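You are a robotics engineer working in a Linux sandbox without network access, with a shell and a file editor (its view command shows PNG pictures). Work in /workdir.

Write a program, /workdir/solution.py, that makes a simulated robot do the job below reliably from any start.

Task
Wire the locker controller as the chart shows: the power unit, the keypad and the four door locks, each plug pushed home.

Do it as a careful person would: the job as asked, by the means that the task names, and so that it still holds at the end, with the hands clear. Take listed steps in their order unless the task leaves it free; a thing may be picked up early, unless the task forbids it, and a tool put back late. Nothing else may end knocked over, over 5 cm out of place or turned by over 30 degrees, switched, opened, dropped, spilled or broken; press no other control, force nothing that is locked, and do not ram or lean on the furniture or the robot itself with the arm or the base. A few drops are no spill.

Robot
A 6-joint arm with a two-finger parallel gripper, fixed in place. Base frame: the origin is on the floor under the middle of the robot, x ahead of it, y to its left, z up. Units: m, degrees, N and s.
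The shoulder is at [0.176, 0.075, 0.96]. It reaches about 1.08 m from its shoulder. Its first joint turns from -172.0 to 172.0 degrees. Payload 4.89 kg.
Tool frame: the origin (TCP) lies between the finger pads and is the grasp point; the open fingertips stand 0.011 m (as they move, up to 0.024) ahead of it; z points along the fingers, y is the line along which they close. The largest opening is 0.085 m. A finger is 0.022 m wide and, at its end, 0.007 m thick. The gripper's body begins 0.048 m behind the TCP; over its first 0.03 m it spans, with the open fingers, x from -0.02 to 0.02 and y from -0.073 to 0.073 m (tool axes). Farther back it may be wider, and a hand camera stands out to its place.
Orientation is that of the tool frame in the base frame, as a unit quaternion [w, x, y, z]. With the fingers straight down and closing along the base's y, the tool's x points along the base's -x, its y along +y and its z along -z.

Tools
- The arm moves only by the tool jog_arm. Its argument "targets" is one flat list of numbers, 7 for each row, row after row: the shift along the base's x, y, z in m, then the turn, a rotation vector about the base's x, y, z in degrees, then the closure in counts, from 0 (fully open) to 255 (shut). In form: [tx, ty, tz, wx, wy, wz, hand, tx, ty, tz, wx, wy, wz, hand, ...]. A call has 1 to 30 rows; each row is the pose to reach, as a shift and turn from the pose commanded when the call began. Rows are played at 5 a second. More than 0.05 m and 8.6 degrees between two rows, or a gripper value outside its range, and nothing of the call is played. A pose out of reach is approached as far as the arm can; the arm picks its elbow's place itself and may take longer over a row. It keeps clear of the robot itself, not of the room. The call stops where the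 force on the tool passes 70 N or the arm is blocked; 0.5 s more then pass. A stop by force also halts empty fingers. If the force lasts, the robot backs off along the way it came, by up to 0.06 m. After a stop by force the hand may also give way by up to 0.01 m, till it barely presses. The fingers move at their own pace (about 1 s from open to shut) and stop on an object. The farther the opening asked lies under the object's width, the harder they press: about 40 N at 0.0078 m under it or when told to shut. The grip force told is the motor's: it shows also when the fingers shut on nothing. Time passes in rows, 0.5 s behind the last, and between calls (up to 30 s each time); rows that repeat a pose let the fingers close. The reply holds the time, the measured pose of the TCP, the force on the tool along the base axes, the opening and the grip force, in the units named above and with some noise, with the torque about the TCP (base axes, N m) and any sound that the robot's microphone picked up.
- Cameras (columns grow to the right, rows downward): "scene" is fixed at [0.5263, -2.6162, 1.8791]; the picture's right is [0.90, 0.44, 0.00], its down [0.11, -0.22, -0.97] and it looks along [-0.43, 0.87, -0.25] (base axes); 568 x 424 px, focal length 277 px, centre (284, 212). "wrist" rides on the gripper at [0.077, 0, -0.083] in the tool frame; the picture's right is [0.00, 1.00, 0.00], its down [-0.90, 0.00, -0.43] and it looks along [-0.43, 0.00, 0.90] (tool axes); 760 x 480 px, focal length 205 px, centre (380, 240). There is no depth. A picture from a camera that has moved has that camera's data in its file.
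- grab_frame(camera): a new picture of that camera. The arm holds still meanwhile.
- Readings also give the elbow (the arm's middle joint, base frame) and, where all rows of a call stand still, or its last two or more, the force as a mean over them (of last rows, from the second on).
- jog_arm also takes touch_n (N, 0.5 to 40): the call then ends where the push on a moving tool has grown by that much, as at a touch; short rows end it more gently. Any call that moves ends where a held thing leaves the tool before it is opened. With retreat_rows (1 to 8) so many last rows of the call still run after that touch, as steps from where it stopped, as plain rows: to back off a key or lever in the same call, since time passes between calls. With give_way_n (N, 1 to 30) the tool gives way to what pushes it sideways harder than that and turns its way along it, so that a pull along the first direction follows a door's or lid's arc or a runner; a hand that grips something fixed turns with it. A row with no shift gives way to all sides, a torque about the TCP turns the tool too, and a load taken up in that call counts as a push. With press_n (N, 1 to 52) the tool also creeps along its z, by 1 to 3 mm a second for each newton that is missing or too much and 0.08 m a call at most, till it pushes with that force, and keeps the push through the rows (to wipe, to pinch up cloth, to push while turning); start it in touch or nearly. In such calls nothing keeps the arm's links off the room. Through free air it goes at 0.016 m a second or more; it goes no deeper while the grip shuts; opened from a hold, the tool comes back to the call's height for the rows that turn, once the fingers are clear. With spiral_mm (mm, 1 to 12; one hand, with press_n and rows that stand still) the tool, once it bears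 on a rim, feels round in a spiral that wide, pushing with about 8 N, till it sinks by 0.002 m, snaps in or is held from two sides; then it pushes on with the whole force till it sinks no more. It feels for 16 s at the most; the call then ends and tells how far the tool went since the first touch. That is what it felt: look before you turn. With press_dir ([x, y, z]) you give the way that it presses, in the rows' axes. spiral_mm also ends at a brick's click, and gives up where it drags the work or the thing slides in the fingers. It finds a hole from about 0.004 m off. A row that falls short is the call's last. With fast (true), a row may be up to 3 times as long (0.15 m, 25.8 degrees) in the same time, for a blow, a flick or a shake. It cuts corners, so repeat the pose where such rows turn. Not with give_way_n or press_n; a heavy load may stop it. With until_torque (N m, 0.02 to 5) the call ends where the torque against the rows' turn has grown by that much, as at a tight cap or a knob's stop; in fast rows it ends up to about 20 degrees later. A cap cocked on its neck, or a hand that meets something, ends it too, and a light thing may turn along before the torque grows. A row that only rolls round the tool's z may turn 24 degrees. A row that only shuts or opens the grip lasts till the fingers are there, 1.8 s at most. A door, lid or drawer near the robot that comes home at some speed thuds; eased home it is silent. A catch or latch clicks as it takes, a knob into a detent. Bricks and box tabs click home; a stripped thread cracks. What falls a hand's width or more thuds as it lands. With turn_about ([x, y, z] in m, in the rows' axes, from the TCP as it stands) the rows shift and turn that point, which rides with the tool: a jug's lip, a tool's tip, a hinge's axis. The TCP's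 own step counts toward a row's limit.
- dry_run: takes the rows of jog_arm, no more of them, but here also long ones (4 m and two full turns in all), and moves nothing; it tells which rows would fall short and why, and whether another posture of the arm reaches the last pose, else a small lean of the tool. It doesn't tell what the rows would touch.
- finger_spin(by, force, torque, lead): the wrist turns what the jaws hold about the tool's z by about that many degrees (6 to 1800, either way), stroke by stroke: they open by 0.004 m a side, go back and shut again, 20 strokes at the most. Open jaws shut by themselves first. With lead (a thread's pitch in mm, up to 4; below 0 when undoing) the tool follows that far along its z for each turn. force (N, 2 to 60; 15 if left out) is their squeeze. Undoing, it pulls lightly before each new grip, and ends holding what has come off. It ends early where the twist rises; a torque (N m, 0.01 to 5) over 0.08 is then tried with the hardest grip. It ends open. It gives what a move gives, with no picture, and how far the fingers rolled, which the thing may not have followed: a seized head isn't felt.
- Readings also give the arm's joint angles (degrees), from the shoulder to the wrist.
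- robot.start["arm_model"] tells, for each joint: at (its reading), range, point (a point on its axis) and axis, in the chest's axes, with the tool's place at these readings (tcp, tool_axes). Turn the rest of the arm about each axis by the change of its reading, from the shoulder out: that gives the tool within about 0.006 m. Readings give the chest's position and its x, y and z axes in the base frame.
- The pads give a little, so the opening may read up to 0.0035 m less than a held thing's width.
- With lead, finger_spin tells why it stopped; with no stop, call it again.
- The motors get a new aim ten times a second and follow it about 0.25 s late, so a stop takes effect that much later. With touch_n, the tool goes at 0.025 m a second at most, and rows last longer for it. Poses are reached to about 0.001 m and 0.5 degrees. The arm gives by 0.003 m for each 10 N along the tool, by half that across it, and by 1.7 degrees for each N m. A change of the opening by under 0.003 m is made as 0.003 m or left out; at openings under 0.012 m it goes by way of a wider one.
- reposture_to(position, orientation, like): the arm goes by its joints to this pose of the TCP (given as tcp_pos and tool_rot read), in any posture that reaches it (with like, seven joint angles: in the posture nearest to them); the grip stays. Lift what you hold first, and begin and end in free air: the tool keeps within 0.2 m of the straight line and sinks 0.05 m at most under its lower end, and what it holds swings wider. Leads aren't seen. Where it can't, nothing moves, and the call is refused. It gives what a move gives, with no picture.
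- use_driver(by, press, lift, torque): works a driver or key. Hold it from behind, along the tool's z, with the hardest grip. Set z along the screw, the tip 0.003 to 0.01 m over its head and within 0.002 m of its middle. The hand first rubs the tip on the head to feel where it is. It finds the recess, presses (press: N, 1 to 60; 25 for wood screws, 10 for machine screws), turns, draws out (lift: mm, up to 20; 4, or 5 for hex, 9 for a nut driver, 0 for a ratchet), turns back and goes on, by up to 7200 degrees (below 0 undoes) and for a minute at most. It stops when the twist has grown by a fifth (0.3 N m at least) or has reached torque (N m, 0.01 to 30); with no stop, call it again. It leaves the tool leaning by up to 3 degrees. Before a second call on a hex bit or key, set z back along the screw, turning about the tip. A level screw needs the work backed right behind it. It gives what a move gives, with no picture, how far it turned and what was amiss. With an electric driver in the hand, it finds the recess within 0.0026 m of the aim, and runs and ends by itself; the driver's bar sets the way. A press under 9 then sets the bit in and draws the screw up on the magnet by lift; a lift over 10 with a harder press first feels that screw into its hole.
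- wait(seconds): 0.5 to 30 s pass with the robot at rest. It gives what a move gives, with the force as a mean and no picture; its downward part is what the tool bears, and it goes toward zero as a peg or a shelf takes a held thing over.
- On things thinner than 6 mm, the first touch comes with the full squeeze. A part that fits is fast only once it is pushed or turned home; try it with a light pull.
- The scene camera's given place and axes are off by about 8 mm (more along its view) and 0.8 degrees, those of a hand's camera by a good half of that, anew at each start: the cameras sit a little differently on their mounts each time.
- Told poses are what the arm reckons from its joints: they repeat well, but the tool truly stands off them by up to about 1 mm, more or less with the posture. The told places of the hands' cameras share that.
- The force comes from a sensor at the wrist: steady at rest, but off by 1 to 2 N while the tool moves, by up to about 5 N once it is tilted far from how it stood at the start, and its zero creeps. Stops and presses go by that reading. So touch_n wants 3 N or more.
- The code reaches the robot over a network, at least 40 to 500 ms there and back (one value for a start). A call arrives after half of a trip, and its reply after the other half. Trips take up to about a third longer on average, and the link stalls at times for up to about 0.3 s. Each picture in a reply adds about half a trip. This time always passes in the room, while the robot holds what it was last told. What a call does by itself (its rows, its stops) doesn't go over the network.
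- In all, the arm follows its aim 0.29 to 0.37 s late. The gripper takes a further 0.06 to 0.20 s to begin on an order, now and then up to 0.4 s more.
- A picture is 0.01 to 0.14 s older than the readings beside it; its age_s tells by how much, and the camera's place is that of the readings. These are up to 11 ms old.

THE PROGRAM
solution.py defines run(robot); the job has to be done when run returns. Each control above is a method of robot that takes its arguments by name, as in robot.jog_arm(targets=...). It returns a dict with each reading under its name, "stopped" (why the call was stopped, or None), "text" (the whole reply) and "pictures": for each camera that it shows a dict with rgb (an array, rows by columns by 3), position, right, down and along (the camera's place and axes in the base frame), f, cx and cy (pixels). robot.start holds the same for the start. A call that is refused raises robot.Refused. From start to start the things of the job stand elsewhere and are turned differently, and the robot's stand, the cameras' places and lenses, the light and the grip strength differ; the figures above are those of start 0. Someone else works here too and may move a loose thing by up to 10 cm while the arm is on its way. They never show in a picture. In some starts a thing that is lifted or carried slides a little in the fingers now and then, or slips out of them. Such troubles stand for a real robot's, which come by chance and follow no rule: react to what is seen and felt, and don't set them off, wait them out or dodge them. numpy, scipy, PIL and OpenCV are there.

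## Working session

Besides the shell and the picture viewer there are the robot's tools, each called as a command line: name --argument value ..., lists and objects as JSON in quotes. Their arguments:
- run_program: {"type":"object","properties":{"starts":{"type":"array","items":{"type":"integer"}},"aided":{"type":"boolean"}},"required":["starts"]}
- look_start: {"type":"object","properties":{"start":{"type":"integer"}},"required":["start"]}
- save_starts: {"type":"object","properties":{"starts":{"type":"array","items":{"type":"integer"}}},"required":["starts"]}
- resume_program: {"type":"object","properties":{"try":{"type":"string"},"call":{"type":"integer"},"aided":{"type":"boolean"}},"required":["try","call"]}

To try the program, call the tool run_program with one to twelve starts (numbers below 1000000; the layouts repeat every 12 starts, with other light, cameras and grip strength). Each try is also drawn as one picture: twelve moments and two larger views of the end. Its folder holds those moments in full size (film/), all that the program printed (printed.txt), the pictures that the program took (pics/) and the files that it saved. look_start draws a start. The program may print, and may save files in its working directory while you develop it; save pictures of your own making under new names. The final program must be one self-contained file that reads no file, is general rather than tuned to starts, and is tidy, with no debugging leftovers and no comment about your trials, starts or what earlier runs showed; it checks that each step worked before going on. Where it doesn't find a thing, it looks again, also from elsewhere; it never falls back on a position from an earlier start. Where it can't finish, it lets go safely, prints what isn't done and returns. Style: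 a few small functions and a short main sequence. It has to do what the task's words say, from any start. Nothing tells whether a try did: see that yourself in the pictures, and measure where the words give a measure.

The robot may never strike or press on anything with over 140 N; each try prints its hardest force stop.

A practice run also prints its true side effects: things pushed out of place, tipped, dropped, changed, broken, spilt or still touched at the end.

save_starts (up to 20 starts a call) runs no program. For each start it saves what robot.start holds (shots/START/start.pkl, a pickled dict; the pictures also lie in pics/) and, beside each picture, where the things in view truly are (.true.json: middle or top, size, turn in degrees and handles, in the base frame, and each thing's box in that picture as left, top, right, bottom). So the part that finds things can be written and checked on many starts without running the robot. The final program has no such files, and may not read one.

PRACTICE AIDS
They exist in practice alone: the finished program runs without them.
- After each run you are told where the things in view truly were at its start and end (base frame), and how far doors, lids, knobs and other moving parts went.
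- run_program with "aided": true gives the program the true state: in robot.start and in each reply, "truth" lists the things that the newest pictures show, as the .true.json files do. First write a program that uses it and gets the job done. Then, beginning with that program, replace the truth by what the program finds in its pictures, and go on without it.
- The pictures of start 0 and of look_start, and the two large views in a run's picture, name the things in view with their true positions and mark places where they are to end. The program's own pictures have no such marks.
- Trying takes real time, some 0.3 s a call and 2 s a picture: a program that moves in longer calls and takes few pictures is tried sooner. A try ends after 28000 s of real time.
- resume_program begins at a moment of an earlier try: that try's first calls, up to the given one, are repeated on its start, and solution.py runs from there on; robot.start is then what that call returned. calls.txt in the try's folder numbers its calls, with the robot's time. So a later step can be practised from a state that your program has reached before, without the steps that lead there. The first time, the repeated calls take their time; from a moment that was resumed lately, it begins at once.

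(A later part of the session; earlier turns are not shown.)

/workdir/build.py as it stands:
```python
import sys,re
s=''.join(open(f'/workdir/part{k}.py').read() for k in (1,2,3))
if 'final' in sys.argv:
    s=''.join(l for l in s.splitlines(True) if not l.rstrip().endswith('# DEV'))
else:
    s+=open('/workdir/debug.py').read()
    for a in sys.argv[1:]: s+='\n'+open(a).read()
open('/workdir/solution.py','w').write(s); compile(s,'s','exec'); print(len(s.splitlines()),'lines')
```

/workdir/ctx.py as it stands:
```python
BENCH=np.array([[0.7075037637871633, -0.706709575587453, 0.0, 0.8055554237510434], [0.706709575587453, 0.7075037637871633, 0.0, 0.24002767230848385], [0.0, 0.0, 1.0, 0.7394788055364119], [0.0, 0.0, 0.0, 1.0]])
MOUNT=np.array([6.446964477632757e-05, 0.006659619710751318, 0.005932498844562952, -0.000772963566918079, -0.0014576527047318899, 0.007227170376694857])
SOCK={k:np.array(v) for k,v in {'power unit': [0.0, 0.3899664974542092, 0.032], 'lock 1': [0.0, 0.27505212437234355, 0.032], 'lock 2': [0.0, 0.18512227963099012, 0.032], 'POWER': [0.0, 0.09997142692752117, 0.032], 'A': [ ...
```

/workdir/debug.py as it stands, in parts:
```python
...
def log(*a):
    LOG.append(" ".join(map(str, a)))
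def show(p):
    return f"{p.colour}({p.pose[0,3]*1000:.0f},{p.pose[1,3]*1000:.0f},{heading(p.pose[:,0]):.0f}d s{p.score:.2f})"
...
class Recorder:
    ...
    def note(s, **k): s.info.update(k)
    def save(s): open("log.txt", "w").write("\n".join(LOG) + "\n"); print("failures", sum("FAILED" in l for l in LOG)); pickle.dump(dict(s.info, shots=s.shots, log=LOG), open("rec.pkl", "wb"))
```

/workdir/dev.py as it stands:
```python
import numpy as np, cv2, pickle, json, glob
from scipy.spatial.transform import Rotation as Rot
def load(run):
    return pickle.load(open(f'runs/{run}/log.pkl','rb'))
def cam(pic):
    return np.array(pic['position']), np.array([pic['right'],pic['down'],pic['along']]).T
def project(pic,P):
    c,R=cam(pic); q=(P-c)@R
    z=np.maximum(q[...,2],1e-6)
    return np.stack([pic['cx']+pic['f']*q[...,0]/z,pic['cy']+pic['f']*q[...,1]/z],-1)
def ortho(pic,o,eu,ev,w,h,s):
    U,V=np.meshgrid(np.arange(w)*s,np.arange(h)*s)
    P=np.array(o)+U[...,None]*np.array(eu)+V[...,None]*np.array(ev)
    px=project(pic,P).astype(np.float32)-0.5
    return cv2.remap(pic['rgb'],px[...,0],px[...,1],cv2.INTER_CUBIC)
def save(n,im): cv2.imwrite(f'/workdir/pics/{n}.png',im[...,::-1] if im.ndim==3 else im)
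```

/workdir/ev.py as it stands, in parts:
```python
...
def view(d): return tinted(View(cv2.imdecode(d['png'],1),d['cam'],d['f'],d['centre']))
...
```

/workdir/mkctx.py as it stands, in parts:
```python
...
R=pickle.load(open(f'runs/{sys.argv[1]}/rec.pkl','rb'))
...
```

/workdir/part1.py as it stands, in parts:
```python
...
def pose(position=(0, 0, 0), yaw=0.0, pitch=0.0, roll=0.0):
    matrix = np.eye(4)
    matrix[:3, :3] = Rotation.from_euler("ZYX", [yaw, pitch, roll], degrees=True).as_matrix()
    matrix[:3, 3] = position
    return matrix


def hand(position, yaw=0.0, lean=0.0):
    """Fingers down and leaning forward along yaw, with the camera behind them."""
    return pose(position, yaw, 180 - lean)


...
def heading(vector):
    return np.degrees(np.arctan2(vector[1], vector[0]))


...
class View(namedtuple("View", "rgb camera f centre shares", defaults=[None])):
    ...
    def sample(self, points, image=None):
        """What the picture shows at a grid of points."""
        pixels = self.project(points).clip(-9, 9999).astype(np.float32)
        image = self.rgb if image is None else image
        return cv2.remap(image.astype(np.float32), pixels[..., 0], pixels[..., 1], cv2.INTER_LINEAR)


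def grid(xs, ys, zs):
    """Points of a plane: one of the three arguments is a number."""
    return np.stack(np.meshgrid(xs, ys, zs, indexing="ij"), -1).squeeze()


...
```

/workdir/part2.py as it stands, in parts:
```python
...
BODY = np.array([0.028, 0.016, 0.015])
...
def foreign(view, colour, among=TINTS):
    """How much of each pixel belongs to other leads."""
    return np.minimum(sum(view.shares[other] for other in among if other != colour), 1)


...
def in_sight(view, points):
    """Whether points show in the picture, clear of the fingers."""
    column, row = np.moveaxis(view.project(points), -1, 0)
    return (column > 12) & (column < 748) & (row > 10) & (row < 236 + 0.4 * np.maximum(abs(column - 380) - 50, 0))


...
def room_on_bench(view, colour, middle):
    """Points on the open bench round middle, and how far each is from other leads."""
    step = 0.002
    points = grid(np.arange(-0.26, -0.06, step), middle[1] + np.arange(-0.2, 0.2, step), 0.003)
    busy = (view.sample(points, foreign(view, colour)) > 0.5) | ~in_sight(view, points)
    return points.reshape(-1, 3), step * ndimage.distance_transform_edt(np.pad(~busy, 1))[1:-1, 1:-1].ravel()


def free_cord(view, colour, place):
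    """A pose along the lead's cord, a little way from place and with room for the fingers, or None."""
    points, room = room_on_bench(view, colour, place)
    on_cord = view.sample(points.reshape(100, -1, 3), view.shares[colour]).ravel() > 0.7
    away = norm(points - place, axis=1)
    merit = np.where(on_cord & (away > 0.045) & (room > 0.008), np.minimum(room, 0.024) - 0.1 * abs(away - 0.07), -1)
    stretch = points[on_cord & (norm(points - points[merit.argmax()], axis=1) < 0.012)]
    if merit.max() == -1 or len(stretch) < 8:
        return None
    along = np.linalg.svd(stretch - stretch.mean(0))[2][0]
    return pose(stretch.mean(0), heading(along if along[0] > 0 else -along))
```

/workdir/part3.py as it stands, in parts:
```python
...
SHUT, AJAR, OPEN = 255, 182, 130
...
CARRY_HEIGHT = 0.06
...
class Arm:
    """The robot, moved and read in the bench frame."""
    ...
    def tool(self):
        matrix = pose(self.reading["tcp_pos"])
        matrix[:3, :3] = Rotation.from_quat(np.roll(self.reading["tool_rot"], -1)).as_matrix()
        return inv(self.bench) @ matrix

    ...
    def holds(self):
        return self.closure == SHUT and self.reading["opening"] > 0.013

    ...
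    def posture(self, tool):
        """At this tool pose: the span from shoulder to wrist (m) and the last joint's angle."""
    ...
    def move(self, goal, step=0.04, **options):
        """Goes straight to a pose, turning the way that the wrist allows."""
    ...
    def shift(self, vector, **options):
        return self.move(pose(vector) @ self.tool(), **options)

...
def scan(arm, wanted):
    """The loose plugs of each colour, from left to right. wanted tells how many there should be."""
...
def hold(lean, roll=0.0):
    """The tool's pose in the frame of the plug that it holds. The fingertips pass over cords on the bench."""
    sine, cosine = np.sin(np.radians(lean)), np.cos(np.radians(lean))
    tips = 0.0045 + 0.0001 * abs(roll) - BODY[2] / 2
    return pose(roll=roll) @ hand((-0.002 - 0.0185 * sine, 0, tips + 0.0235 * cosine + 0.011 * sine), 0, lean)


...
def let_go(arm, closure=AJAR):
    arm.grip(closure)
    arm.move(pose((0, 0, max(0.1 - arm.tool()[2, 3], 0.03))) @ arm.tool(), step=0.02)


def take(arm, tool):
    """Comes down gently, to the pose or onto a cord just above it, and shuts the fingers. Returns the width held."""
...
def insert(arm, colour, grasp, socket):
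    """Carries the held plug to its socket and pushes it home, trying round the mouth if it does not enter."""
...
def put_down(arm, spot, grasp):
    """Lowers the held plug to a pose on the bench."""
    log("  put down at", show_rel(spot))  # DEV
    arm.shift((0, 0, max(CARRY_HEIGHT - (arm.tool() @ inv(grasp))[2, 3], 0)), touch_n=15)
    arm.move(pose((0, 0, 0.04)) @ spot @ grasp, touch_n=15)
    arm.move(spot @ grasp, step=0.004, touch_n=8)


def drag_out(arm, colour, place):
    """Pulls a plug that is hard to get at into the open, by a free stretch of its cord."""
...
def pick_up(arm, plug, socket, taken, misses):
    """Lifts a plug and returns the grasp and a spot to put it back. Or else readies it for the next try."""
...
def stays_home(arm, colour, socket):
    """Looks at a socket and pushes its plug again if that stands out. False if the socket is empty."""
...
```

```bash
cd /workdir && cat part3.py
```

```text
# ---------------------------------------------------------------- arm

SHUT, AJAR, OPEN = 255, 182, 130
FULL_STRETCH = 0.814
WRIST_RANGE = 170
CARRY_HEIGHT = 0.06
BUDGET = 30
BUDGET = 14  # DEV


class Arm:
    """The robot, moved and read in the bench frame."""

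    def __init__(self, robot):
        self.robot, self.reading = robot, robot.start
        self.bench, self.mount, self.closure = np.eye(4), np.zeros(6), SHUT
        self.sounds = ""

    def tool(self):
        matrix = pose(self.reading["tcp_pos"])
        matrix[:3, :3] = Rotation.from_quat(np.roll(self.reading["tool_rot"], -1)).as_matrix()
        return inv(self.bench) @ matrix

    def force(self):  # DEV
        return np.array(self.reading["contact_force"]) @ self.bench[:3, :3]  # DEV

    def holds(self):
        return self.closure == SHUT and self.reading["opening"] > 0.013

    def look(self):
        picture = self.robot.grab_frame(camera="wrist")["pictures"]["wrist"]
        return tinted(view_of(picture).moved(inv(self.bench), twist(self.mount)))

    def posture(self, tool):
        """At this tool pose: the span from shoulder to wrist (m) and the last joint's angle."""
        tool = self.bench @ tool
        wrist = tool[:3, 3] - 0.2421 * tool[:3, 2] - (0.06, 0, 0.96)
        turn = np.arctan2(wrist[1], wrist[0]) - np.arcsin(0.134 / max(norm(wrist[:2]), 0.134))
        side = np.array([-np.sin(turn), np.cos(turn), 0])
        link = np.cross(tool[:3, 2], side)
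        link /= norm(link)
        return norm(wrist - 0.134 * side - 0.1 * link), heading((tool[:3, 1] @ side, tool[:3, 1] @ link))

    def in_reach(self, tool):
        """The pose, drawn toward the robot and turned off the wrist's stop as far as needed."""
        inward = (inv(self.bench)[:3, 3] - tool[:3, 3]) * (1, 1, 0)
        while self.posture(tool)[0] > FULL_STRETCH:
            tool = pose(0.0005 * inward / norm(inward)) @ tool
        angle = self.posture(tool)[1]
        return turned(tool, tool[:3, 3], angle - np.clip(angle, -WRIST_RANGE, WRIST_RANGE))

    def play(self, poses, **options):
        """Runs through tool poses in one call. True if nothing stopped it."""
        start = self.bench @ self.tool()
        rows = []
        for goal in self.bench @ np.array(poses):
            turn = Rotation.from_matrix(goal[:3, :3] @ start[:3, :3].T).as_rotvec(degrees=True)
            rows += [*(goal[:3, 3] - start[:3, 3]), *turn, self.closure]
        self.reading = self.robot.jog_arm(targets=[float(value) for value in rows], **options)
        self.sounds += self.reading["text"].partition("heard:")[2].partition("\n")[0]
        if self.reading["stopped"] and not (options.get("touch_n", 0) > 20 and "as much as was asked" in self.reading["stopped"]): log("   stopped:", self.reading["stopped"][:100], self.force().round(1), options, "call", self.robot.n)  # DEV
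        return not self.reading["stopped"]

    def move(self, goal, step=0.04, **options):
        """Goes straight to a pose, turning the way that the wrist allows."""
        start, goal = self.tool(), self.in_reach(goal)
        first, last = (Rotation.from_matrix((end @ hand((0, 0, 0)))[:3, :3]).as_euler("ZYX", degrees=True)
                       for end in (start, goal))
        turn = last - first
        turn[0] += 360 * round((self.posture(start)[1] - self.posture(goal)[1] - turn[0]) / 360)
        shift = goal[:3, 3] - start[:3, 3]
        count = int(max(norm(shift) / step, abs(turn).sum() / 8)) + 1
        path = [self.in_reach(pose(start[:3, 3] + part * shift, *(first + part * turn)) @ hand((0, 0, 0)))
                for part in np.arange(1, count + 1) / count]
        return all(self.play(path[k:k + 18] + path[k:k + 18][-1:] * 2, **options) for k in range(0, count, 18))

    def settle(self, goal, **options):
        """Moves, then takes out what is left of the error."""
        for _ in range(3):
            if not self.move(goal, **options):
                return False
            if norm(self.tool()[:3, 3] - goal[:3, 3]) < 0.0005:
                break
        return True

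    def shift(self, vector, **options):
        return self.move(pose(vector) @ self.tool(), **options)

    def grip(self, closure):
        """Sets the fingers and returns their opening."""
        self.closure = closure
        self.play([self.tool()] * 4)
        return self.reading["opening"]


def vantage(target, yaw, lean, away):
    """The hand pose that shows target this far away from the camera, clear of the fingers."""
    return hand(target, yaw, lean) @ pose((0.3 * away - 0.076, 0, 0.083 - 0.954 * away))


# ---------------------------------------------------------------- looking round

class Stuck(Exception):
    """The job can't go on."""


def find_bench(arm):
    for bearing in (0, 45, -45, 90, -90):
        arm.move(pose(yaw=bearing) @ hand((0.55, 0, 1.15), 0, 20))
        bench = find_controller(arm.look())
        if bench is not None:
            arm.move(bench @ hand((-0.05, 0, 0.26), 0, 20))
            bench = find_controller(arm.look())
        if bench is not None:
            return bench
    raise Stuck("the controller was not found")


def measure_sockets(arm):
    """Sets the bench frame and the camera's mount, and returns each socket's place."""
    sockets = np.array([(0, y, SOCKET_HEIGHT) for y, _ in SOCKETS.values()])
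    views = []
    for away in (0.17, 0.15, 0.19):
        for y, yaw, lean in ((0, 0, 20), (0.04, -40, 35), (0, 0, 52), (-0.04, 40, 35), (0.2, 35, 35), (0.35, 35, 40),
                             (0.33, -15, 35), (0.2, -20, 40), (-0.2, 15, 40), (-0.2, -35, 35), (-0.32, -15, 45),
                             (-0.38, -45, 45)):
            arm.move(vantage((0, y, SOCKET_HEIGHT), yaw, lean, away))
            views.append(arm.look().moved(after=inv(twist(arm.mount))))
        for reach in (0.015, 0.008, 0.003):
            sockets, arm.mount, support = adjust(views, sockets, arm.mount, reach)
        log("support", support, "mount", (arm.mount * 1000).round(1))  # DEV
        if support.min() >= 2:
            frame = row_frame(sockets)
            arm.bench = arm.bench @ frame
            log("sockets", (apply(inv(frame), sockets) * 1000).round(1).tolist(), "bench", arm.bench[:3, 3].round(4), heading(arm.bench[:, 0]))  # DEV
            return {name: np.array([0, y, SOCKET_HEIGHT]) for name, y in zip(SOCKETS, apply(inv(frame), sockets)[:, 1])}
    raise Stuck("not all sockets were found")


def study_chart(arm):
    """The controller socket of each lock. Two readings have to agree."""
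    readings = []
    for x, y, z in ((0.10, -0.10, 0.28), (0.10, -0.06, 0.26), (0.06, -0.12, 0.27), (0.04, 0.0, 0.30), (0.08, -0.18, 0.30)):
        arm.move(hand((x, y, z), 0, 55))
        letters = read_chart(arm.look())
        log("chart", letters)  # DEV
        if letters and letters in readings:
            return {f"lock {number}": letter for number, letter in enumerate(letters, 1)}
        readings.append(letters)
    raise Stuck("the chart could not be read")


def distance(plug, other):
    return norm(plug.pose[:3, 3] - other.pose[:3, 3])


def distinct(plugs):
    """The plugs, best first, each only once."""
    kept = []
    for plug in sorted(plugs, key=lambda plug: -plug.score):
        if all(plug.colour != other.colour or distance(plug, other) > 0.022 for other in kept):
            kept.append(plug)
    return kept


def scan(arm, wanted):
    """The loose plugs of each colour, from left to right. wanted tells how many there should be."""
    plugs = []
    for x, stations in ((-0.16, (0.32, 0, -0.32)), (-0.24, (0.5, 0.16, -0.16, -0.5)), (-0.08, (0.5, 0.16, -0.16, -0.5))):
        missing = [colour for colour in wanted if sum(plug.colour == colour for plug in plugs) < wanted[colour]]
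        for y in stations[::1 if arm.tool()[1, 3] > 0 else -1] if missing else ():
            arm.move(vantage((x + 0.09, y, 0), 0, 0, 0.32))
            view = arm.look()
            for colour in missing:
                plugs = distinct(plugs + find_plugs(view, colour, (x, y), 0.24))
    best = {colour: [plug for plug in plugs if plug.colour == colour][:count] for colour, count in wanted.items()}
    return {colour: sorted(found, key=lambda plug: -plug.pose[1, 3]) for colour, found in best.items()}


def gap_at(arm, colour, socket):
    """The gap between a socket's face and the plug in it, or None if it is empty."""
    arm.move(vantage(seat(socket)[:3, 3], 0, 0, 0.17))
    view = arm.look()
    plug = max((fit_plug([view], colour, seat(socket, gap), (0.004, 0.002, 0, 0, 0, 0.05), (1.6, 0.8), pin=False)
                for gap in (0, 0.005, 0.01)), key=lambda plug: plug.score)
    log("  seated?", show_rel(inv(seat(socket)) @ plug.pose), round(plug.score, 2), round(on_top(view, plug.pose, view.shares[colour]), 2), "truth", true_rel(arm, Plug(colour, seat(socket), 1)))  # DEV
    there = plug.score > 0.25 and on_top(view, plug.pose, view.shares[colour]) > 0.5
    return -plug.pose[0, 3] - BODY[0] / 2 if there else None


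# ---------------------------------------------------------------- handling

def hand_outline():
    """Points on the outside of the hand and its camera in the tool frame, with the fingers ajar."""
    profile = np.array([(0.011, 0.012, 0.0235), (0.011, 0.0195, 0.0235), (0.011, 0.02, -0.012),
                        (0.0135, 0.045, -0.025), (0.0135, 0.067, -0.07)])
    edge = np.vstack([np.linspace(start, end, 7) for start, end in zip(profile, profile[1:])])
    return np.vstack([edge * (x, y, 1) for x in (-1, 0, 1) for y in (-1, 1)] + [box((0.036, 0.05, 0.036), (0.08, 0, -0.088))])


HAND_OUTLINE = hand_outline()


def clearance(tool, taken):
    """How far the hand stays from the bench, the devices and the plugs in the taken sockets."""
    x, y, z = apply(tool, HAND_OUTLINE).T
    gaps = [z + 0.0015, np.maximum(-x, z - DEVICE_HEIGHT)]
    return np.min(gaps + [np.max([TAIL - BODY[0] / 2 - x, abs(y - socket[1]) - 0.008, z - 0.04], axis=0) for socket in taken])


def hold(lean, roll=0.0):
    """The tool's pose in the frame of the plug that it holds. The fingertips pass over cords on the bench."""
    sine, cosine = np.sin(np.radians(lean)), np.cos(np.radians(lean))
    tips = 0.0045 + 0.0001 * abs(roll) - BODY[2] / 2
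    return pose(roll=roll) @ hand((-0.002 - 0.0185 * sine, 0, tips + 0.0235 * cosine + 0.011 * sine), 0, lean)


def seat(socket, gap=0.0, slant=0.0):
    """A plug's pose with this gap between its body and the socket's face, slanted about the socket's mouth."""
    return pose(socket, slant, 0, slant) @ pose((-BODY[0] / 2 - gap, 0, 0))


def slant_for(arm, socket, grasp):
    """The least slant, within the socket's play, at which the arm can push a plug home. None if there is none."""
    return next((slant for slant in (0, 1, -1, 2, -2, 3, -3, 4, -4)
                 if arm.posture(seat(socket, -0.012, slant) @ grasp)[0] < FULL_STRETCH - 0.003), None)


def plan_grasp(arm, plug, socket, taken):
    """The tool's pose in the plug's frame that best suits both taking the plug and pushing it home."""
    options = []
    for lean, roll in itertools.product((0, 5, 10, 16, 22, 28, 34, 40, 46), (0, 5, -5, 10, -10)):
        tool, stretch = plug.pose @ hold(lean, roll), arm.posture(seat(socket, -0.012) @ hold(lean))[0]
        trouble = max(0.003 - clearance(tool, taken), 0) + max(arm.posture(tool)[0] - 0.805, 0)
        strain = 20 if slant_for(arm, socket, hold(lean)) is None else 200 * max(stretch - 0.795, 0)
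        options.append((1e4 * trouble + strain + 0.3 * abs(roll) + 0.02 * abs(lean - 10), hold(lean, roll)))
    log("  plan", round(min(options, key=lambda option: option[0])[0], 1), show_rel(min(options, key=lambda option: option[0])[1] @ hand((0, 0, 0))))  # DEV
    return min(options, key=lambda option: option[0])[1]


def close_look(arm, plug, socket, taken):
    """The plug as it lies now, seen from the side and from above, and the picture from above. None if it is gone."""
    for _ in range(3):
        hover = pose((0, 0, 0.06)) @ plug.pose @ plan_grasp(arm, plug, socket, taken)
        across = plug.pose[:3, 1] * -np.sign(plug.pose[:3, 1] @ (plug.pose[:3, 3] - inv(arm.bench)[:3, 3]))
        views = []
        for offset in (0.07 * across + (0, 0, 0.025), (0, 0, 0)):
            arm.move(pose(offset) @ hover)
            views.append(arm.look())
        seen = [find_plugs(view, plug.colour, plug.pose[:2, 3], 0.13) for view in views]
        log("  look", *[[show(p) for p in ps] for ps in seen])  # DEV
        if not any(seen):
            return None
        before, plug = plug, min(seen[1] or seen[0], key=lambda other: distance(other, plug))
        if distance(before, plug) < 0.02 and before.pose[:3, 0] @ plug.pose[:3, 0] > 0.8:
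            if any(distance(other, plug) < 0.006 for other in seen[0]):
                plug = resting(fit_plug(views, plug.colour, plug.pose, (0.005, 0.005, 0.003, 0, 0.05, 0.1), (1.6, 0.8)))
            log("  both", show(plug), show_rel(pose((0, 0, -0.0075)) @ plug.pose), round(on_top(views[1], plug.pose, foreign(views[1], plug.colour)), 2), "truth", true_rel(arm, plug))  # DEV
            return plug, views[1]
    return None


def let_go(arm, closure=AJAR):
    arm.grip(closure)
    arm.move(pose((0, 0, max(0.1 - arm.tool()[2, 3], 0.03))) @ arm.tool(), step=0.02)


def take(arm, tool):
    """Comes down gently, to the pose or onto a cord just above it, and shuts the fingers. Returns the width held."""
    arm.closure, tool = AJAR, arm.in_reach(tool)
    arm.move(pose((0, 0, 0.05)) @ tool)
    if arm.move(pose((0, 0, 0.002)) @ tool, step=0.004, touch_n=8):
        arm.settle(tool, touch_n=15)
    log("  take", show_rel(inv(tool) @ arm.tool()))  # DEV
    return arm.grip(SHUT) if norm(arm.tool()[:3, 3] - tool[:3, 3]) < 0.005 else 0.0


def push_in(arm, colour, grasp, socket, slant):
    """Pushes the held plug, harder only once its pin has entered. It ends "home", "jammed" or "outside"."""
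    pin, ahead = pin_of(colour)[0], seat(socket, 0, slant)[:3, 0]
    arm.sounds, outcome = "", "jammed"
    for force in (22, 40, 40):
        steps = np.arange(0.0015, max((seat(socket, -0.022) @ grasp - arm.tool())[0, 3], 0.002), 0.0015)[:30]
        arm.play([pose(step * ahead) @ arm.tool() for step in steps], touch_n=force)
        gap = -(arm.tool() @ inv(grasp))[0, 3] - BODY[0] / 2
        log("  push", show_rel(inv(seat(socket)) @ arm.tool() @ inv(grasp)), arm.force().round(1), arm.sounds)  # DEV
        if "snap" in arm.sounds:
            return "home"
        if gap > pin - 0.002 or not arm.holds():
            outcome = "outside"
            break
    arm.shift(ahead * (gap - pin - 0.008), step=0.005)
    return outcome


def insert(arm, colour, grasp, socket):
    """Carries the held plug to its socket and pushes it home, trying round the mouth if it does not enter."""
    slant = slant_for(arm, socket, grasp)
    if slant is None or not arm.move(pose((-0.01, 0, CARRY_HEIGHT - SOCKET_HEIGHT)) @ seat(socket, 0.025, slant) @ grasp,
                                     touch_n=12):
        return False
    for y, z in ((0, 0), (0.0013, 0), (-0.0013, 0), (0, 0.002), (0, -0.002), (0.0026, 0), (-0.0026, 0)):
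        aim = socket + (0, y, z + 0.0004)
        if not (arm.holds() and arm.settle(seat(aim, pin_of(colour)[0] + 0.009, slant) @ grasp, touch_n=12)):
            break
        if y == z == 0: arm.look(); log("  standoff", slant, arm.reading["opening"], "truth", true_rel(arm, Plug(colour, arm.tool() @ inv(grasp), 1)), np.round(arm.posture(arm.tool()), 3))  # DEV
        outcome = push_in(arm, colour, grasp, aim, slant)
        if outcome != "outside":
            return outcome == "home"
    return False


def free_spot(view, plug):
    """A flat pose on the open bench near the plug, turned as the plug is."""
    wish = np.array([min(plug.pose[0, 3], -0.12), np.clip(plug.pose[1, 3], -0.33, 0.4), 0])
    points, room = room_on_bench(view, plug.colour, wish)
    spot = points[np.argmax(np.minimum(room, 0.028) - 0.15 * norm(points - wish, axis=1))]
    return pose((*spot[:2], BODY[2] / 2), heading(plug.pose[:, 0]))


def put_down(arm, spot, grasp):
    """Lowers the held plug to a pose on the bench."""
    log("  put down at", show_rel(spot))  # DEV
    arm.shift((0, 0, max(CARRY_HEIGHT - (arm.tool() @ inv(grasp))[2, 3], 0)), touch_n=15)
    arm.move(pose((0, 0, 0.04)) @ spot @ grasp, touch_n=15)
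    arm.move(spot @ grasp, step=0.004, touch_n=8)


def drag_out(arm, colour, place):
    """Pulls a plug that is hard to get at into the open, by a free stretch of its cord."""
    arm.move(vantage((np.clip(place[0], -0.14, -0.08), place[1], 0), 0, 0, 0.24))
    cord = free_cord(arm.look(), colour, place)
    log("  drag", colour, cord is not None and show_rel(cord), "call", arm.robot.n)  # DEV
    if cord is None:
        return
    away = (cord[:3, 3] - place) * (1, 1, 0)
    pull = 0.07 * away / norm(away) - (0.04, 0, 0)
    pull[0] = max(pull[0], -0.25 - cord[0, 3])
    if 0.002 < take(arm, hand(cord[:3, 3] * (1, 1, 0) + (0, 0, 0.0252), heading(cord[:, 0]))) < 0.007:
        log("  width", arm.reading["opening"], arm.force().round(1))  # DEV
        arm.shift((0, 0, 0.012), touch_n=10)
        arm.shift(pull, step=0.008, touch_n=10)
    let_go(arm)


def lift(arm, plug, taken):
    """Draws the held plug back from under any cord on its pin, then raises it."""
    back = pose((0, 0, 0.004) - 0.018 * plug.pose[:3, 0] * (1, 1, 0)) @ arm.tool()
    if clearance(back, taken) > 0.003:
        arm.move(back, step=0.01, touch_n=10)
    return arm.shift((0, 0, CARRY_HEIGHT - plug.pose[2, 3]), touch_n=10) and arm.holds()


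def pick_up(arm, plug, socket, taken, misses):
    """Lifts a plug and returns the grasp and a spot to put it back. Or else readies it for the next try."""
    arm.closure = AJAR
    arm.move(pose((0, 0, 0.12)) @ plug.pose @ hold(10))
    plug, view = close_look(arm, plug, socket, taken) or (plug, None)
    if view is None and misses % 3 != 2:
        return None
    grasp = plan_grasp(arm, plug, socket, taken)
    tool = plug.pose @ grasp
    blocked = clearance(tool, taken) < 0 or arm.posture(tool)[0] > FULL_STRETCH
    if blocked or misses % 3 == 2 or (misses % 3 == 0 and on_top(view, plug.pose, foreign(view, plug.colour)) > 0.1):
        return drag_out(arm, plug.colour, plug.pose[:3, 3])
    width = take(arm, tool)
    log("  width", width, arm.force().round(1))  # DEV
    grasp = inv(plug.pose) @ pose((0, 0, arm.tool()[2, 3] - tool[2, 3])) @ tool
    if 0.014 < width < 0.0185 and lift(arm, plug, taken):
        log("  lifted", arm.reading["opening"])  # DEV
        return grasp, free_spot(view, plug)
    return let_go(arm)


def deliver(arm, colour, socket, grasp, spot):
    """Plugs the held plug in, or else lays it on the spot. True if it went home."""
    home = insert(arm, colour, grasp, socket)
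    if not home and arm.holds():
        put_down(arm, spot, grasp)
    let_go(arm, AJAR if home else OPEN)
    return home


def stays_home(arm, colour, socket):
    """Looks at a socket and pushes its plug again if that stands out. False if the socket is empty."""
    gap = gap_at(arm, colour, socket)
    if gap is not None and gap > 0.0025:
        grasp = plan_grasp(arm, Plug(colour, seat(socket, gap), 1), socket, [socket + (0, 1, 0)])
        if take(arm, seat(socket, gap) @ grasp) > 0.014:
            push_in(arm, colour, grasp, socket, 0)
        let_go(arm)
        gap = gap_at(arm, colour, socket)
    return gap is not None


# ---------------------------------------------------------------- the job

def share_out(chart, loose, sockets):
    """Each lead's two sockets from left to right, in the order of the task. Locks get the leads nearest to them."""
    pairs = [("power unit", "POWER"), ("keypad", "KEYS"), *chart.items()]
    pairs = [sorted(pair, key=lambda name: -sockets[name][1]) for pair in pairs]
    middles = [np.mean([plug.pose[1, 3] for plug in loose[colour]] or 0) for colour in COLOURED]
    distances = np.subtract.outer(middles, [np.mean([sockets[name][1] for name in pair]) for pair in pairs[2:]])
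    order = linear_sum_assignment(distances ** 2)[1]
    return {"black": pairs[0], "white": pairs[1], **{colour: pairs[2 + k] for colour, k in zip(COLOURED, order)}}


def best_first(plugs, partner, sockets, failures):
    """The socket to fill next, so that in all the fewest plugs come to lie under cords and the task's order is kept."""
    def place(name, dragged):
        anchor = sockets[partner[name]][:2] - (0.08, 0)
        way = plugs[name].pose[:2, 3] - anchor
        return anchor + way * (min(0.3 / norm(way), 1) if dragged and partner[name] in plugs else 1)

    @functools.cache
    def harm(name, last, other, dragged):
        start, end = sockets[name][:2], sockets[partner[name]][:2]
        route = [start, start - (0.07, 0)]
        route += [(start + end) / 2 - (0.12, 0), end - (0.07, 0)] if last else [place(partner[name], True)]
        cord = np.vstack([np.linspace(a, b, 20) for a, b in zip(route, route[1:])])
        spot = place(other, dragged)
        risk = np.exp(-(norm(cord - spot, axis=1).min() / 0.035) ** 2) + 3 * np.exp(-(norm(start - spot) / 0.06) ** 2)
        rank = [{"black": 0, "white": 1}.get(plugs[which].colour, 2) for which in (name, other)]
        return (risk * (other != partner[name]) + 0.4 * (last and rank[0] > rank[1])
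                + 0.3 * (spot[0] - plugs[name].pose[0, 3]) + 3 * (failures[name] // 4 > failures[other] // 4))

    @functools.cache
    def plan(left):
        return min(((sum(harm(name, partner[name] not in left, other, partner[other] not in left)
                         for other in left - {name}) + plan(left - {name})[0], name) for name in left), default=(0, None))

    if len(plugs) > 10: left = frozenset(plugs); log("order", round(plan(left)[0], 2), [(plan(left)[1], left := left - {plan(left)[1]})[0] for _ in plugs])  # DEV
    return plan(frozenset(plugs))[1]


def plugs_for(arm, leads, sockets, seated):
    """Looks for the loose plugs and gives each its socket."""
    loose = scan(arm, Counter(colour for name, colour in leads.items() if name not in seated))
    plugs = {}
    for colour, found in loose.items():
        free = [name for name in sockets if leads[name] == colour and name not in seated]
        if len(found) == 1:
            free.sort(key=lambda name: abs(sockets[name][1] - found[0].pose[1, 3]))
        plugs.update(zip(free, found))
    return plugs


def wire(arm, chart, sockets, seated):
    """Fills the sockets one by one, and looks at them all again at the end."""
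    links = share_out(chart, scan(arm, dict.fromkeys(TINTS, 2)), sockets)
    leads = {name: colour for colour, names in links.items() for name in names}
    partner = {name: other for names in links.values() for name, other in (names, names[::-1])}
    failures, misses = Counter(), Counter()
    while len(seated) < len(sockets) and sum(failures.values()) < BUDGET:
        plugs = plugs_for(arm, leads, sockets, seated)
        name = best_first(plugs, partner, sockets, failures) or min(set(sockets) - seated, key=failures.__getitem__)
        log("#", name, name in plugs and show(plugs[name]), "call", arm.robot.n, "of", len(plugs))  # DEV
        if name not in plugs:
            drag_out(arm, leads[name], sockets[name])
        else:
            held = pick_up(arm, plugs[name], sockets[name], [sockets[other] for other in seated], misses[name])
            misses[name] = 0 if held else misses[name] + 1
            if held and deliver(arm, leads[name], sockets[name], *held):
                seated.add(name)
        failures[name] += name not in seated
        if name not in seated: log("  FAILED")  # DEV
        for name in list(sockets) if len(seated) == len(sockets) else seated & {name}:
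            if not stays_home(arm, leads[name], sockets[name]):
                log("  LOST", name)  # DEV
                seated.remove(name)
                failures[name] += 1


def run(robot):
    robot = Recorder(robot)  # DEV
    arm, seated = Arm(robot), set()
    try:
        arm.bench = find_bench(arm)
        chart = study_chart(arm)
        arm.move(hand((-0.05, 0, 0.2), 0, 20))
        sockets = measure_sockets(arm)
        robot.note(bench=arm.bench, mount=arm.mount, sockets=sockets)  # DEV
        wire(arm, chart, sockets, seated)
    except (Stuck, robot.Refused) as trouble:
        print("Stopped:", trouble)
    finally:  # DEV
        arm.move(vantage((-0.07, 0, 0), 0, 0, 0.36)); arm.look(); robot.save()  # DEV
    let_go(arm)
    missing = [name for name in SOCKETS if name not in seated]
    print(f"Not done: no plug is home in {', '.join(missing)}." if missing else "All twelve plugs are home.")
```

```bash
cd /workdir && cat lg.py && ls && ls tries | tail -30 && for s in 24 25 26 27 28 29 30 31 32 33 34 35; do echo -n "$s: "; grep -E "^# |FAILED" tries/018_start$s/log.txt | awk '{ if ($1=="FAILED") printf "! "; else { n=$2; if ($2=="lock"||$2=="power") n=$2$3; printf "%s ", n } }'; echo; done
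```

```text
import sys,re
def blocks(run):
    t=open(f'/workdir/runs/{run}/log.txt').read().replace('np.float64','').replace('stopped in row','row').replace('the force on the tool changed by as much as was asked; the commanded pose now lies ','touch ').replace(' p0.0 r0.0','')
    out=[]
    for b in re.split(r'\n(?=#)',t):
        L=[l for i,l in enumerate(b.split('\n')) if not l.startswith('  plan') or not any(x.startswith('  plan') for x in b.split('\n')[i+1:])]
        out.append('\n'.join(L))
    return out
if __name__=='__main__':
    mode=sys.argv[1]
    for run in sys.argv[2:]:
        print('==',run); B=blocks(run)[1:]
        for b in B:
            odd='FAILED' in b or b.count('  push')>2 or 'heard' in b or 'stopped' in b
            if mode=='a' or mode=='f' and odd: print(b if b is not B[-1] else b.split('  seated?')[0])
            elif mode=='s': print(b.split('\n')[0],'FAILED' if 'FAILED' in b else '')
ba.py
base0.py
build.py
cal.pkl
charts.pkl
ctx.py
debug.py
dev.py
ds.pkl
ds.py
ev.pkl
ev.py
evp.py
fr.py
kin.py
lg.py
mkctx.py
mont.py
o1.txt
o2.txt
part1.py
part2.py
part2_old.py
part2_v2.py
part2_v3.py
part3.py
part3_v1.py
part3_v3.py
pics
rec.py
runs
shots
so.py
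solution.py
start0
t1.py
t10.py
t11.py
t12.py
t13.py
t14.py
t15.py
t16.py
t17.py
t18.py
t2.py
t3.py
t4.py
t5.py
t6.py
t7.py
t8.py
t9.py
x1.py
x2.py
24: 
25: 
26: 
27: 
28: 
29: 
30: 
31: 
32: 
33: 
34: 
35: ls: cannot access 'tries': No such file or directory
grep: tries/018_start24/log.txt: No such file or directory
grep: tries/018_start25/log.txt: No such file or directory
grep: tries/018_start26/log.txt: No such file or directory
grep: tries/018_start27/log.txt: No such file or directory
grep: tries/018_start28/log.txt: No such file or directory
grep: tries/018_start29/log.txt: No such file or directory
grep: tries/018_start30/log.txt: No such file or directory
grep: tries/018_start31/log.txt: No such file or directory
grep: tries/018_start32/log.txt: No such file or directory
grep: tries/018_start33/log.txt: No such file or directory
grep: tries/018_start34/log.txt: No such file or directory
grep: tries/018_start35/log.txt: No such file or directory
```

```bash
cd /workdir && for s in 24 25 26 27 28 29 30 31 32 33 34 35; do echo -n "$s: "; grep -E "^# |FAILED" runs/018_start$s/log.txt | awk '{ if ($1=="FAILED") printf "! "; else { n=$2; if ($2=="lock"||$2=="power") n=$2$3; printf "%s ", n } }'; echo; done; ls runs/018_start24 runs/018_start24/pics | head -30; cat rec.py
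```

```text
24: keypad POWER lock2 powerunit B D KEYS lock1 lock4 C A ! A lock3 
25: KEYS ! POWER powerunit KEYS keypad ! keypad lock3 C A ! A ! A ! A lock1 B lock4 lock2 D 
26: powerunit POWER keypad KEYS A lock3 D lock2 lock4 lock1 C B 
27: keypad ! powerunit lock3 keypad POWER KEYS A ! A ! lock1 lock2 C A ! A ! lock4 D B A ! A ! A ! A ! A ! A ! A ! A ! A ! 
28: POWER KEYS A powerunit D ! lock3 keypad ! keypad ! keypad ! keypad ! D lock2 lock1 C B keypad ! keypad ! lock4 keypad 
29: lock4 POWER keypad powerunit KEYS C B lock1 A lock3 lock2 D 
30: keypad POWER powerunit KEYS lock4 A lock3 ! lock3 ! lock3 D lock2 lock1 C B 
31: keypad powerunit POWER KEYS C B A D lock3 lock4 lock1 lock2 
32: KEYS POWER lock2 powerunit keypad D lock4 lock1 A B C lock3 
33: POWER C KEYS D powerunit lock3 ! lock3 ! lock3 ! keypad B lock2 lock4 lock1 A lock3 
34: powerunit POWER KEYS lock4 keypad D A ! A lock2 lock3 lock1 B C 
35: POWER lock4 powerunit KEYS keypad lock1 C B lock3 A lock2 D 
runs/018_start24:
calls.txt
film
film.png
log.txt
pics
printed.txt
rec.pkl
solution.py

runs/018_start24/pics:
000_scene.json
000_scene.png
000_wrist.json
000_wrist.png
002_wrist.json
002_wrist.png
005_wrist.json
005_wrist.png
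007_wrist.json
007_wrist.png
009_wrist.json
009_wrist.png
013_wrist.json
013_wrist.png
015_wrist.json
015_wrist.png
018_wrist.json
018_wrist.png
020_wrist.json
import pickle,sys,numpy as np,cv2
exec(open('/workdir/part1.py').read()+open('/workdir/part2.py').read()+open('/workdir/part3.py').read()+open('/workdir/debug.py').read())
from dev import save
class Shot(dict):
    def __missing__(s,k):
        s['view']=tinted(s['raw']); return s['view']
def rec(run):
    R=pickle.load(open(f'/workdir/runs/{run}/rec.pkl','rb'))
    R['shots']=[Shot(s) for s in R['shots']]
    for s in R['shots']:
        s['pic']=dict(s['pic'],rgb=cv2.imdecode(s['pic']['rgb'],1))
        if 'bench' in R:
            Bi=inv(R['bench']); s['raw']=view_of(s['pic']).moved(Bi,twist(R['mount']))
            m=pose(s['reading']['tcp_pos']); m[:3,:3]=Rotation.from_quat(np.roll(s['reading']['tool_rot'],-1)).as_matrix(); s['tool']=Bi@m
            s['plugs']=[]
            for t in s['truth']:
                if t['name'].endswith(' plug'):
                    c=t['name'].split()[0]
                    s['plugs'].append(Plug(c,pose(apply(Bi,t['centre']),t['yaw']+90-heading(R['bench'][:,0]))@pose((-{"black":-1,"white":-1.5}.get(c,0.5)/1000,0,0)),t.get('tilt',90)))
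    return R
def sheet(ims,cols,name):
    ims=list(ims)+[ims[0]*0]*(-len(ims)%cols)
    save(name,np.vstack([np.hstack(ims[k:k+cols]) for k in range(0,len(ims),cols)]))
def upright(s,crop=(130,630,0,330),k=1.0):
    im=cv2.resize(np.ascontiguousarray(s['pic']['rgb'][crop[2]:crop[3],crop[0]:crop[1]][::-1,::-1]),None,fx=k,fy=k,interpolation=cv2.INTER_CUBIC)
    cv2.putText(im,f"{s['call']} {s['where']}",(4,16),0,0.55,(255,0,255),2); return im
if __name__=='__main__':
    if len(sys.argv)==2:
        R=rec(sys.argv[1]); print(' '.join(f"{s['call']}{s['where'][:2]}" for s in R['shots']))
    else:
        ims=[]
        for a in sys.argv[1:]:
            if '_' in a: R=rec(a); S={s['call']:s for s in R['shots']}
            else: ims.append(upright(S[int(a)] if int(a)>0 else R['shots'][int(a)]))
        sheet(ims,3,'v')
```

View /workdir/start0/pics/000_scene.png

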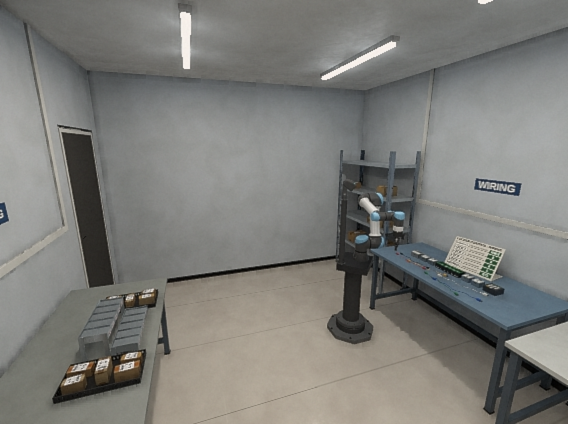

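```bash
cd /workdir && python3 -c "
import cv2,numpy as np
im=cv2.imread('runs/018_start24/pics/007_wrist.png')
im=im[::-1,::-1][100:480,130:630]
cv2.imwrite('pics/v.png',cv2.resize(im,None,fx=2.2,fy=2.2,interpolation=cv2.INTER_CUBIC))"; cat runs/018_start24/printed.txt
```

```text
failures 1
All twelve plugs are home.
```

View /workdir/pics/v.png

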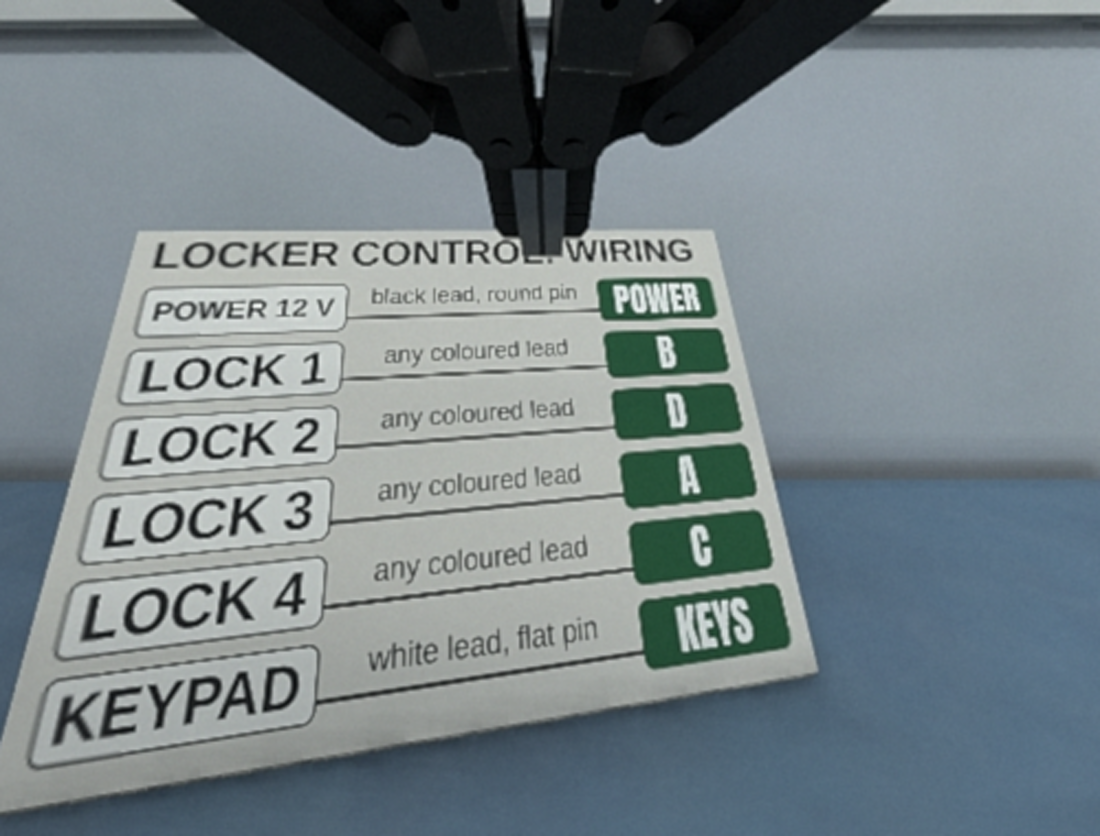

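```bash
cd /workdir && cp part2.py part2_v4.py && cp part3.py part3_v4.py && python3 - <<'EOF'
def sub(path, pairs):
    s = open(path).read()
    for a, b in pairs:
        assert s.count(a) == 1, a
        s = s.replace(a, b)
    open(path, 'w').write(s)

sub('part2.py', [
('''    """Points on the open bench round middle, and how far each is from other leads."""
    step = 0.002
    points = grid(np.arange(-0.26, -0.06, step), middle[1] + np.arange(-0.2, 0.2, step), 0.003)
    busy = (view.sample(points, foreign(view, colour)) > 0.5) | ~in_sight(view, points)
    return points.reshape(-1, 3), step * ndimage.distance_transform_edt(np.pad(~busy, 1))[1:-1, 1:-1].ravel()
''', '''    """Points on the open bench round middle, how far each is from other leads, and whether it shows this lead."""
    step = 0.002
    points = grid(np.arange(-0.26, -0.05, step), middle[1] + np.arange(-0.2, 0.2, step), 0.003)
    busy = (view.sample(points, foreign(view, colour)) > 0.5) | ~in_sight(view, points)
    room = step * ndimage.distance_transform_edt(np.pad(~busy, 1))[1:-1, 1:-1]
    return points.reshape(-1, 3), room.ravel(), view.sample(points, view.shares[colour]).ravel() > 0.7
'''),
('''    points, room = room_on_bench(view, colour, place)
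    on_cord = view.sample(points.reshape(100, -1, 3), view.shares[colour]).ravel() > 0.7
''', '''    points, room, on_cord = room_on_bench(view, colour, place)
'''),
])

sub('part3.py', [
('points, room = room_on_bench(view, plug.colour, wish)', 'points, room, _ = room_on_bench(view, plug.colour, wish)'),
('''    arm.shift((0, 0, max(CARRY_HEIGHT - (arm.tool() @ inv(grasp))[2, 3], 0)), touch_n=15)
    arm.move(pose((0, 0, 0.04)) @ spot @ grasp, touch_n=15)
    arm.move(spot @ grasp, step=0.004, touch_n=8)
''', '''    arm.move(pose((0, 0, 0.04)) @ spot @ grasp, touch_n=15)
    arm.move(spot @ grasp, step=0.004, touch_n=8)


def straighten(arm, anchor, socket, grasp):
    """Gently draws the lead straight from the socket at its other end, so that its held plug settles flat."""
    log("  straighten", arm.reading["opening"])  # DEV
    way = pose(anchor - (0.04, 0, 0), 110 * np.sign(socket[1] - anchor[1]))
    if arm.move(way @ pose((0.28, 0, 0)) @ grasp, touch_n=10):
        arm.move(way @ pose((0.42, 0, 0)) @ grasp, step=0.002, touch_n=3.5)
    arm.move(pose((0, 0, 0.02 - (arm.tool() @ inv(grasp))[2, 3])) @ arm.tool() @ pose((0.005, 0, 0)), touch_n=8)
'''),
('if 0.002 < take(arm, hand(cord', 'if 0.0005 < take(arm, hand(cord'),
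('''        return drag_out(arm, plug.colour, plug.pose[:3, 3])
''', '''        drag_out(arm, plug.colour, plug.pose[:3, 3])
        return None
'''),
('''    return let_go(arm)


def deliver(arm, colour, socket, grasp, spot):
    """Plugs the held plug in, or else lays it on the spot. True if it went home."""
    home = insert(arm, colour, grasp, socket)
    if not home and arm.holds():
        put_down(arm, spot, grasp)
    let_go(arm, AJAR if home else OPEN)
    return home
''', '''    let_go(arm)
    return None


def deliver(arm, colour, socket, anchor, failures, grasp, spot):
    """Plugs the held plug in, or else lays it down again. anchor: the socket that holds its other end, if any."""
    on_its_side = arm.reading["opening"] < (BODY[1] + BODY[2]) / 2
    home = insert(arm, colour, grasp, socket)
    if not home and arm.holds():
        arm.shift((0, 0, max(CARRY_HEIGHT - (arm.tool() @ inv(grasp))[2, 3], 0)), touch_n=15)
        if anchor is not None and (on_its_side or failures % 3 == 2):
            straighten(arm, anchor, socket, grasp)
        else:
            put_down(arm, spot, grasp)
    let_go(arm, AJAR if home else OPEN)
    return home
'''),
('''            if held and deliver(arm, leads[name], sockets[name], *held):
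''', '''            anchor = sockets[partner[name]] if partner[name] in seated else None
            if held and deliver(arm, leads[name], sockets[name], anchor, failures[name], *held):
'''),
('+ 0.4 * (last and rank[0] > rank[1])', '+ 1.2 * (last and rank[0] > rank[1])'),
('BUDGET = 14  # DEV', 'BUDGET = 20  # DEV'),
])
EOF
python3 build.py && cat mkctx.py && cat > t19.py <<'EOF'
import pickle,glob,numpy as np
exec(open('/workdir/part1.py').read()+open('/workdir/part2.py').read()+open('/workdir/part3.py').read()+open('/workdir/debug.py').read())
class Fake:
    Refused=Exception; n=0
    def __init__(s,m): s.set(m); s.start=s.r; s.worst=np.zeros(2)
    def set(s,m):
        s.m=m; s.r=dict(tcp_pos=m[:3,3],tool_rot=np.roll(Rotation.from_matrix(m[:3,:3]).as_quat(),1),stopped=None,text='',opening=0.02,contact_force=[0,0,0])
    def jog_arm(s,targets,**k):
        T=np.array(targets).reshape(-1,7); T0=np.vstack([np.zeros(7),T]); R=Rotation.from_rotvec(T0[:,3:6],degrees=True)
        s.worst=np.maximum(s.worst,[norm(np.diff(T0[:,:3],axis=0),axis=1).max(),np.degrees((R[1:]*R[:-1].inv()).magnitude()).max()])
        assert len(T)<=30
        m=s.m.copy(); m[:3,3]+=T[-1,:3]; m[:3,:3]=R[-1].as_matrix()@m[:3,:3]; s.set(m); return s.r
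rng=np.random.default_rng(0)
for st in range(24,36):
    B=pickle.load(open(f'runs/018_start{st}/rec.pkl','rb'))['bench']
    f=Fake(B@hand((-0.1,0,0.2))); arm=Arm(f); arm.bench=B; bad=0; W=np.zeros(2)
    for k in range(250):
        g=pose((rng.uniform(-0.27,-0.02),rng.uniform(-0.55,0.55),rng.choice([0.0075,0.06,0.13])),rng.uniform(-180,180))@hold(rng.choice([0,10,22,34,46]),rng.choice([0,0,5,-10]))
        f.worst[:]=0; a0=arm.posture(arm.tool())[1]; arm.move(g); W=np.maximum(W,f.worst)
        if f.worst[0]>0.05 or f.worst[1]>8.6: bad+=1; ex=(f.worst.round(3),round(a0),round(arm.posture(arm.tool())[1]))
    print(st,B[:3,3].round(2),round(heading(B[:,0])),bad,W.round(3),ex if bad else '')
EOF
OMP_NUM_THREADS=1 python3 t19.py
```

```text
990 lines
import pickle,numpy as np,sys
R=pickle.load(open(f'runs/{sys.argv[1]}/rec.pkl','rb'))
open('ctx.py','w').write(f"BENCH=np.array({R['bench'].tolist()})\nMOUNT=np.array({R['mount'].tolist()})\nSOCK={{k:np.array(v) for k,v in {({k:v.tolist() for k,v in R['sockets'].items()})}.items()}}\n")
24 [0.81 0.17 0.74] 45 0 [0.04  7.954] 
25 [0.81 0.17 0.74] 45 0 [0.04  7.997] 
26 [0.81 0.24 0.74] 45 0 [0.04  7.986] 
27 [0.81 0.24 0.74] 45 0 [0.04  7.962] 
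28 [0.77 0.21 0.74] 45 0 [0.04  7.997] 
29 [0.73 0.24 0.74] 45 0 [0.04  7.983] 
30 [0.77 0.28 0.74] 45 0 [0.04  7.988] 
31 [0.81 0.24 0.74] 45 0 [0.04  7.988] 
32 [ 0.63 -0.49  0.74] -45 0 [0.04  7.992] 
33 [0.77 0.13 0.74] 45 0 [0.04  7.983] 
34 [0.77 0.2  0.74] 45 0 [0.04  7.939] 
35 [0.74 0.24 0.74] 45 0 [0.04  7.989] 
```

```bash
cd /workdir && python3 mkctx.py 018_start27 && grep -E "^# " runs/018_start27/log.txt | head -12 && cat > x3.py <<'EOF'
def run(robot):
    robot = Recorder(robot)
    arm = Arm(robot); arm.bench, arm.mount = BENCH, MOUNT
    try:
        robot.note(bench=arm.bench, mount=arm.mount, sockets=SOCK)
        seated = {"power unit", "lock 3", "keypad", "POWER", "KEYS"}
        for k in range(3):
            plug = scan(arm, {"green": 1})["green"][0]
            log("#", show(plug))
            held = pick_up(arm, plug, SOCK["A"], [SOCK[n] for n in seated], 0)
            if held and deliver(arm, "green", SOCK["A"], SOCK["lock 3"], k, *held):
                log("home", stays_home(arm, "green", SOCK["A"]), stays_home(arm, "green", SOCK["lock 3"])); break
            log("FAILED")
    finally:
        robot.save()
EOF
python3 build.py ctx.py x3.py
```

```text
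# keypad white(-55,-311,-91d s1.01) call 45 of 12
# power unit black(-36,400,81d s0.76) call 98 of 12
# lock 3 green(-153,-449,-99d s0.93) call 123 of 11
# keypad white(-91,-352,-57d s1.10) call 150 of 10
# POWER black(-101,83,-76d s0.75) call 178 of 9
# KEYS white(-68,-85,68d s0.96) call 206 of 8
# A green(-84,-57,53d s0.82) call 235 of 7
# A green(-119,-56,45d s0.79) call 291 of 7
# lock 1 yellow(-132,480,76d s0.95) call 344 of 7
# lock 2 red(-138,399,77d s1.05) call 372 of 6
# C blue(-137,-117,67d s0.99) call 401 of 5
# A green(-123,-31,24d s0.75) call 430 of 4
1010 lines
```

resume_program --try "018_start27" --call 235 --aided true

```text
start 27: the program ran to its end; ended at 772 s after 88 calls; force stops 0; side effects: none; picture: runs/021_start27/film.png
truly, at the start (base frame, m): black lead middle [0.607, 0.348, 0.743]; black plug middle [0.498, 0.497, 0.747], turned 36.0 degrees; black plug middle [0.715, 0.196, 0.747], turned -144.0 degrees; white lead middle [0.858, 0.116, 0.743]; white plug middle [0.728, 0.248, 0.747], turned 44.0 degrees; red lead middle [0.536, 0.273, 0.743]; red plug middle [0.426, 0.425, 0.747], turned 35.0 degrees; yellow lead middle [0.465, 0.325, 0.743]; yellow plug middle [0.373, 0.488, 0.747], turned 31.0 degrees; yellow plug middle [0.566, 0.167, 0.747], turned -149.0 degrees; green plug middle [0.799, 0.12, 0.747], turned 35.0 degrees
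truly, at the end (base frame, m): black plug middle [0.725, 0.301, 0.772], turned -45.0 degrees; white lead middle [0.924, 0.014, 0.76]; white plug middle [0.867, 0.159, 0.772], turned -45.0 degrees; white plug middle [1.07, -0.046, 0.772], turned -49.0 degrees; green lead middle [0.78, 0.133, 0.759]; green plug middle [0.755, 0.274, 0.772], turned -45.0 degrees; green plug middle [0.927, 0.101, 0.772], turned -47.0 degrees; blue plug middle [0.791, 0.061, 0.747], turned 22.0 degrees; wiring chart middle [0.887, 0.504, 0.873], turned -34.0 degrees
failures 1
```

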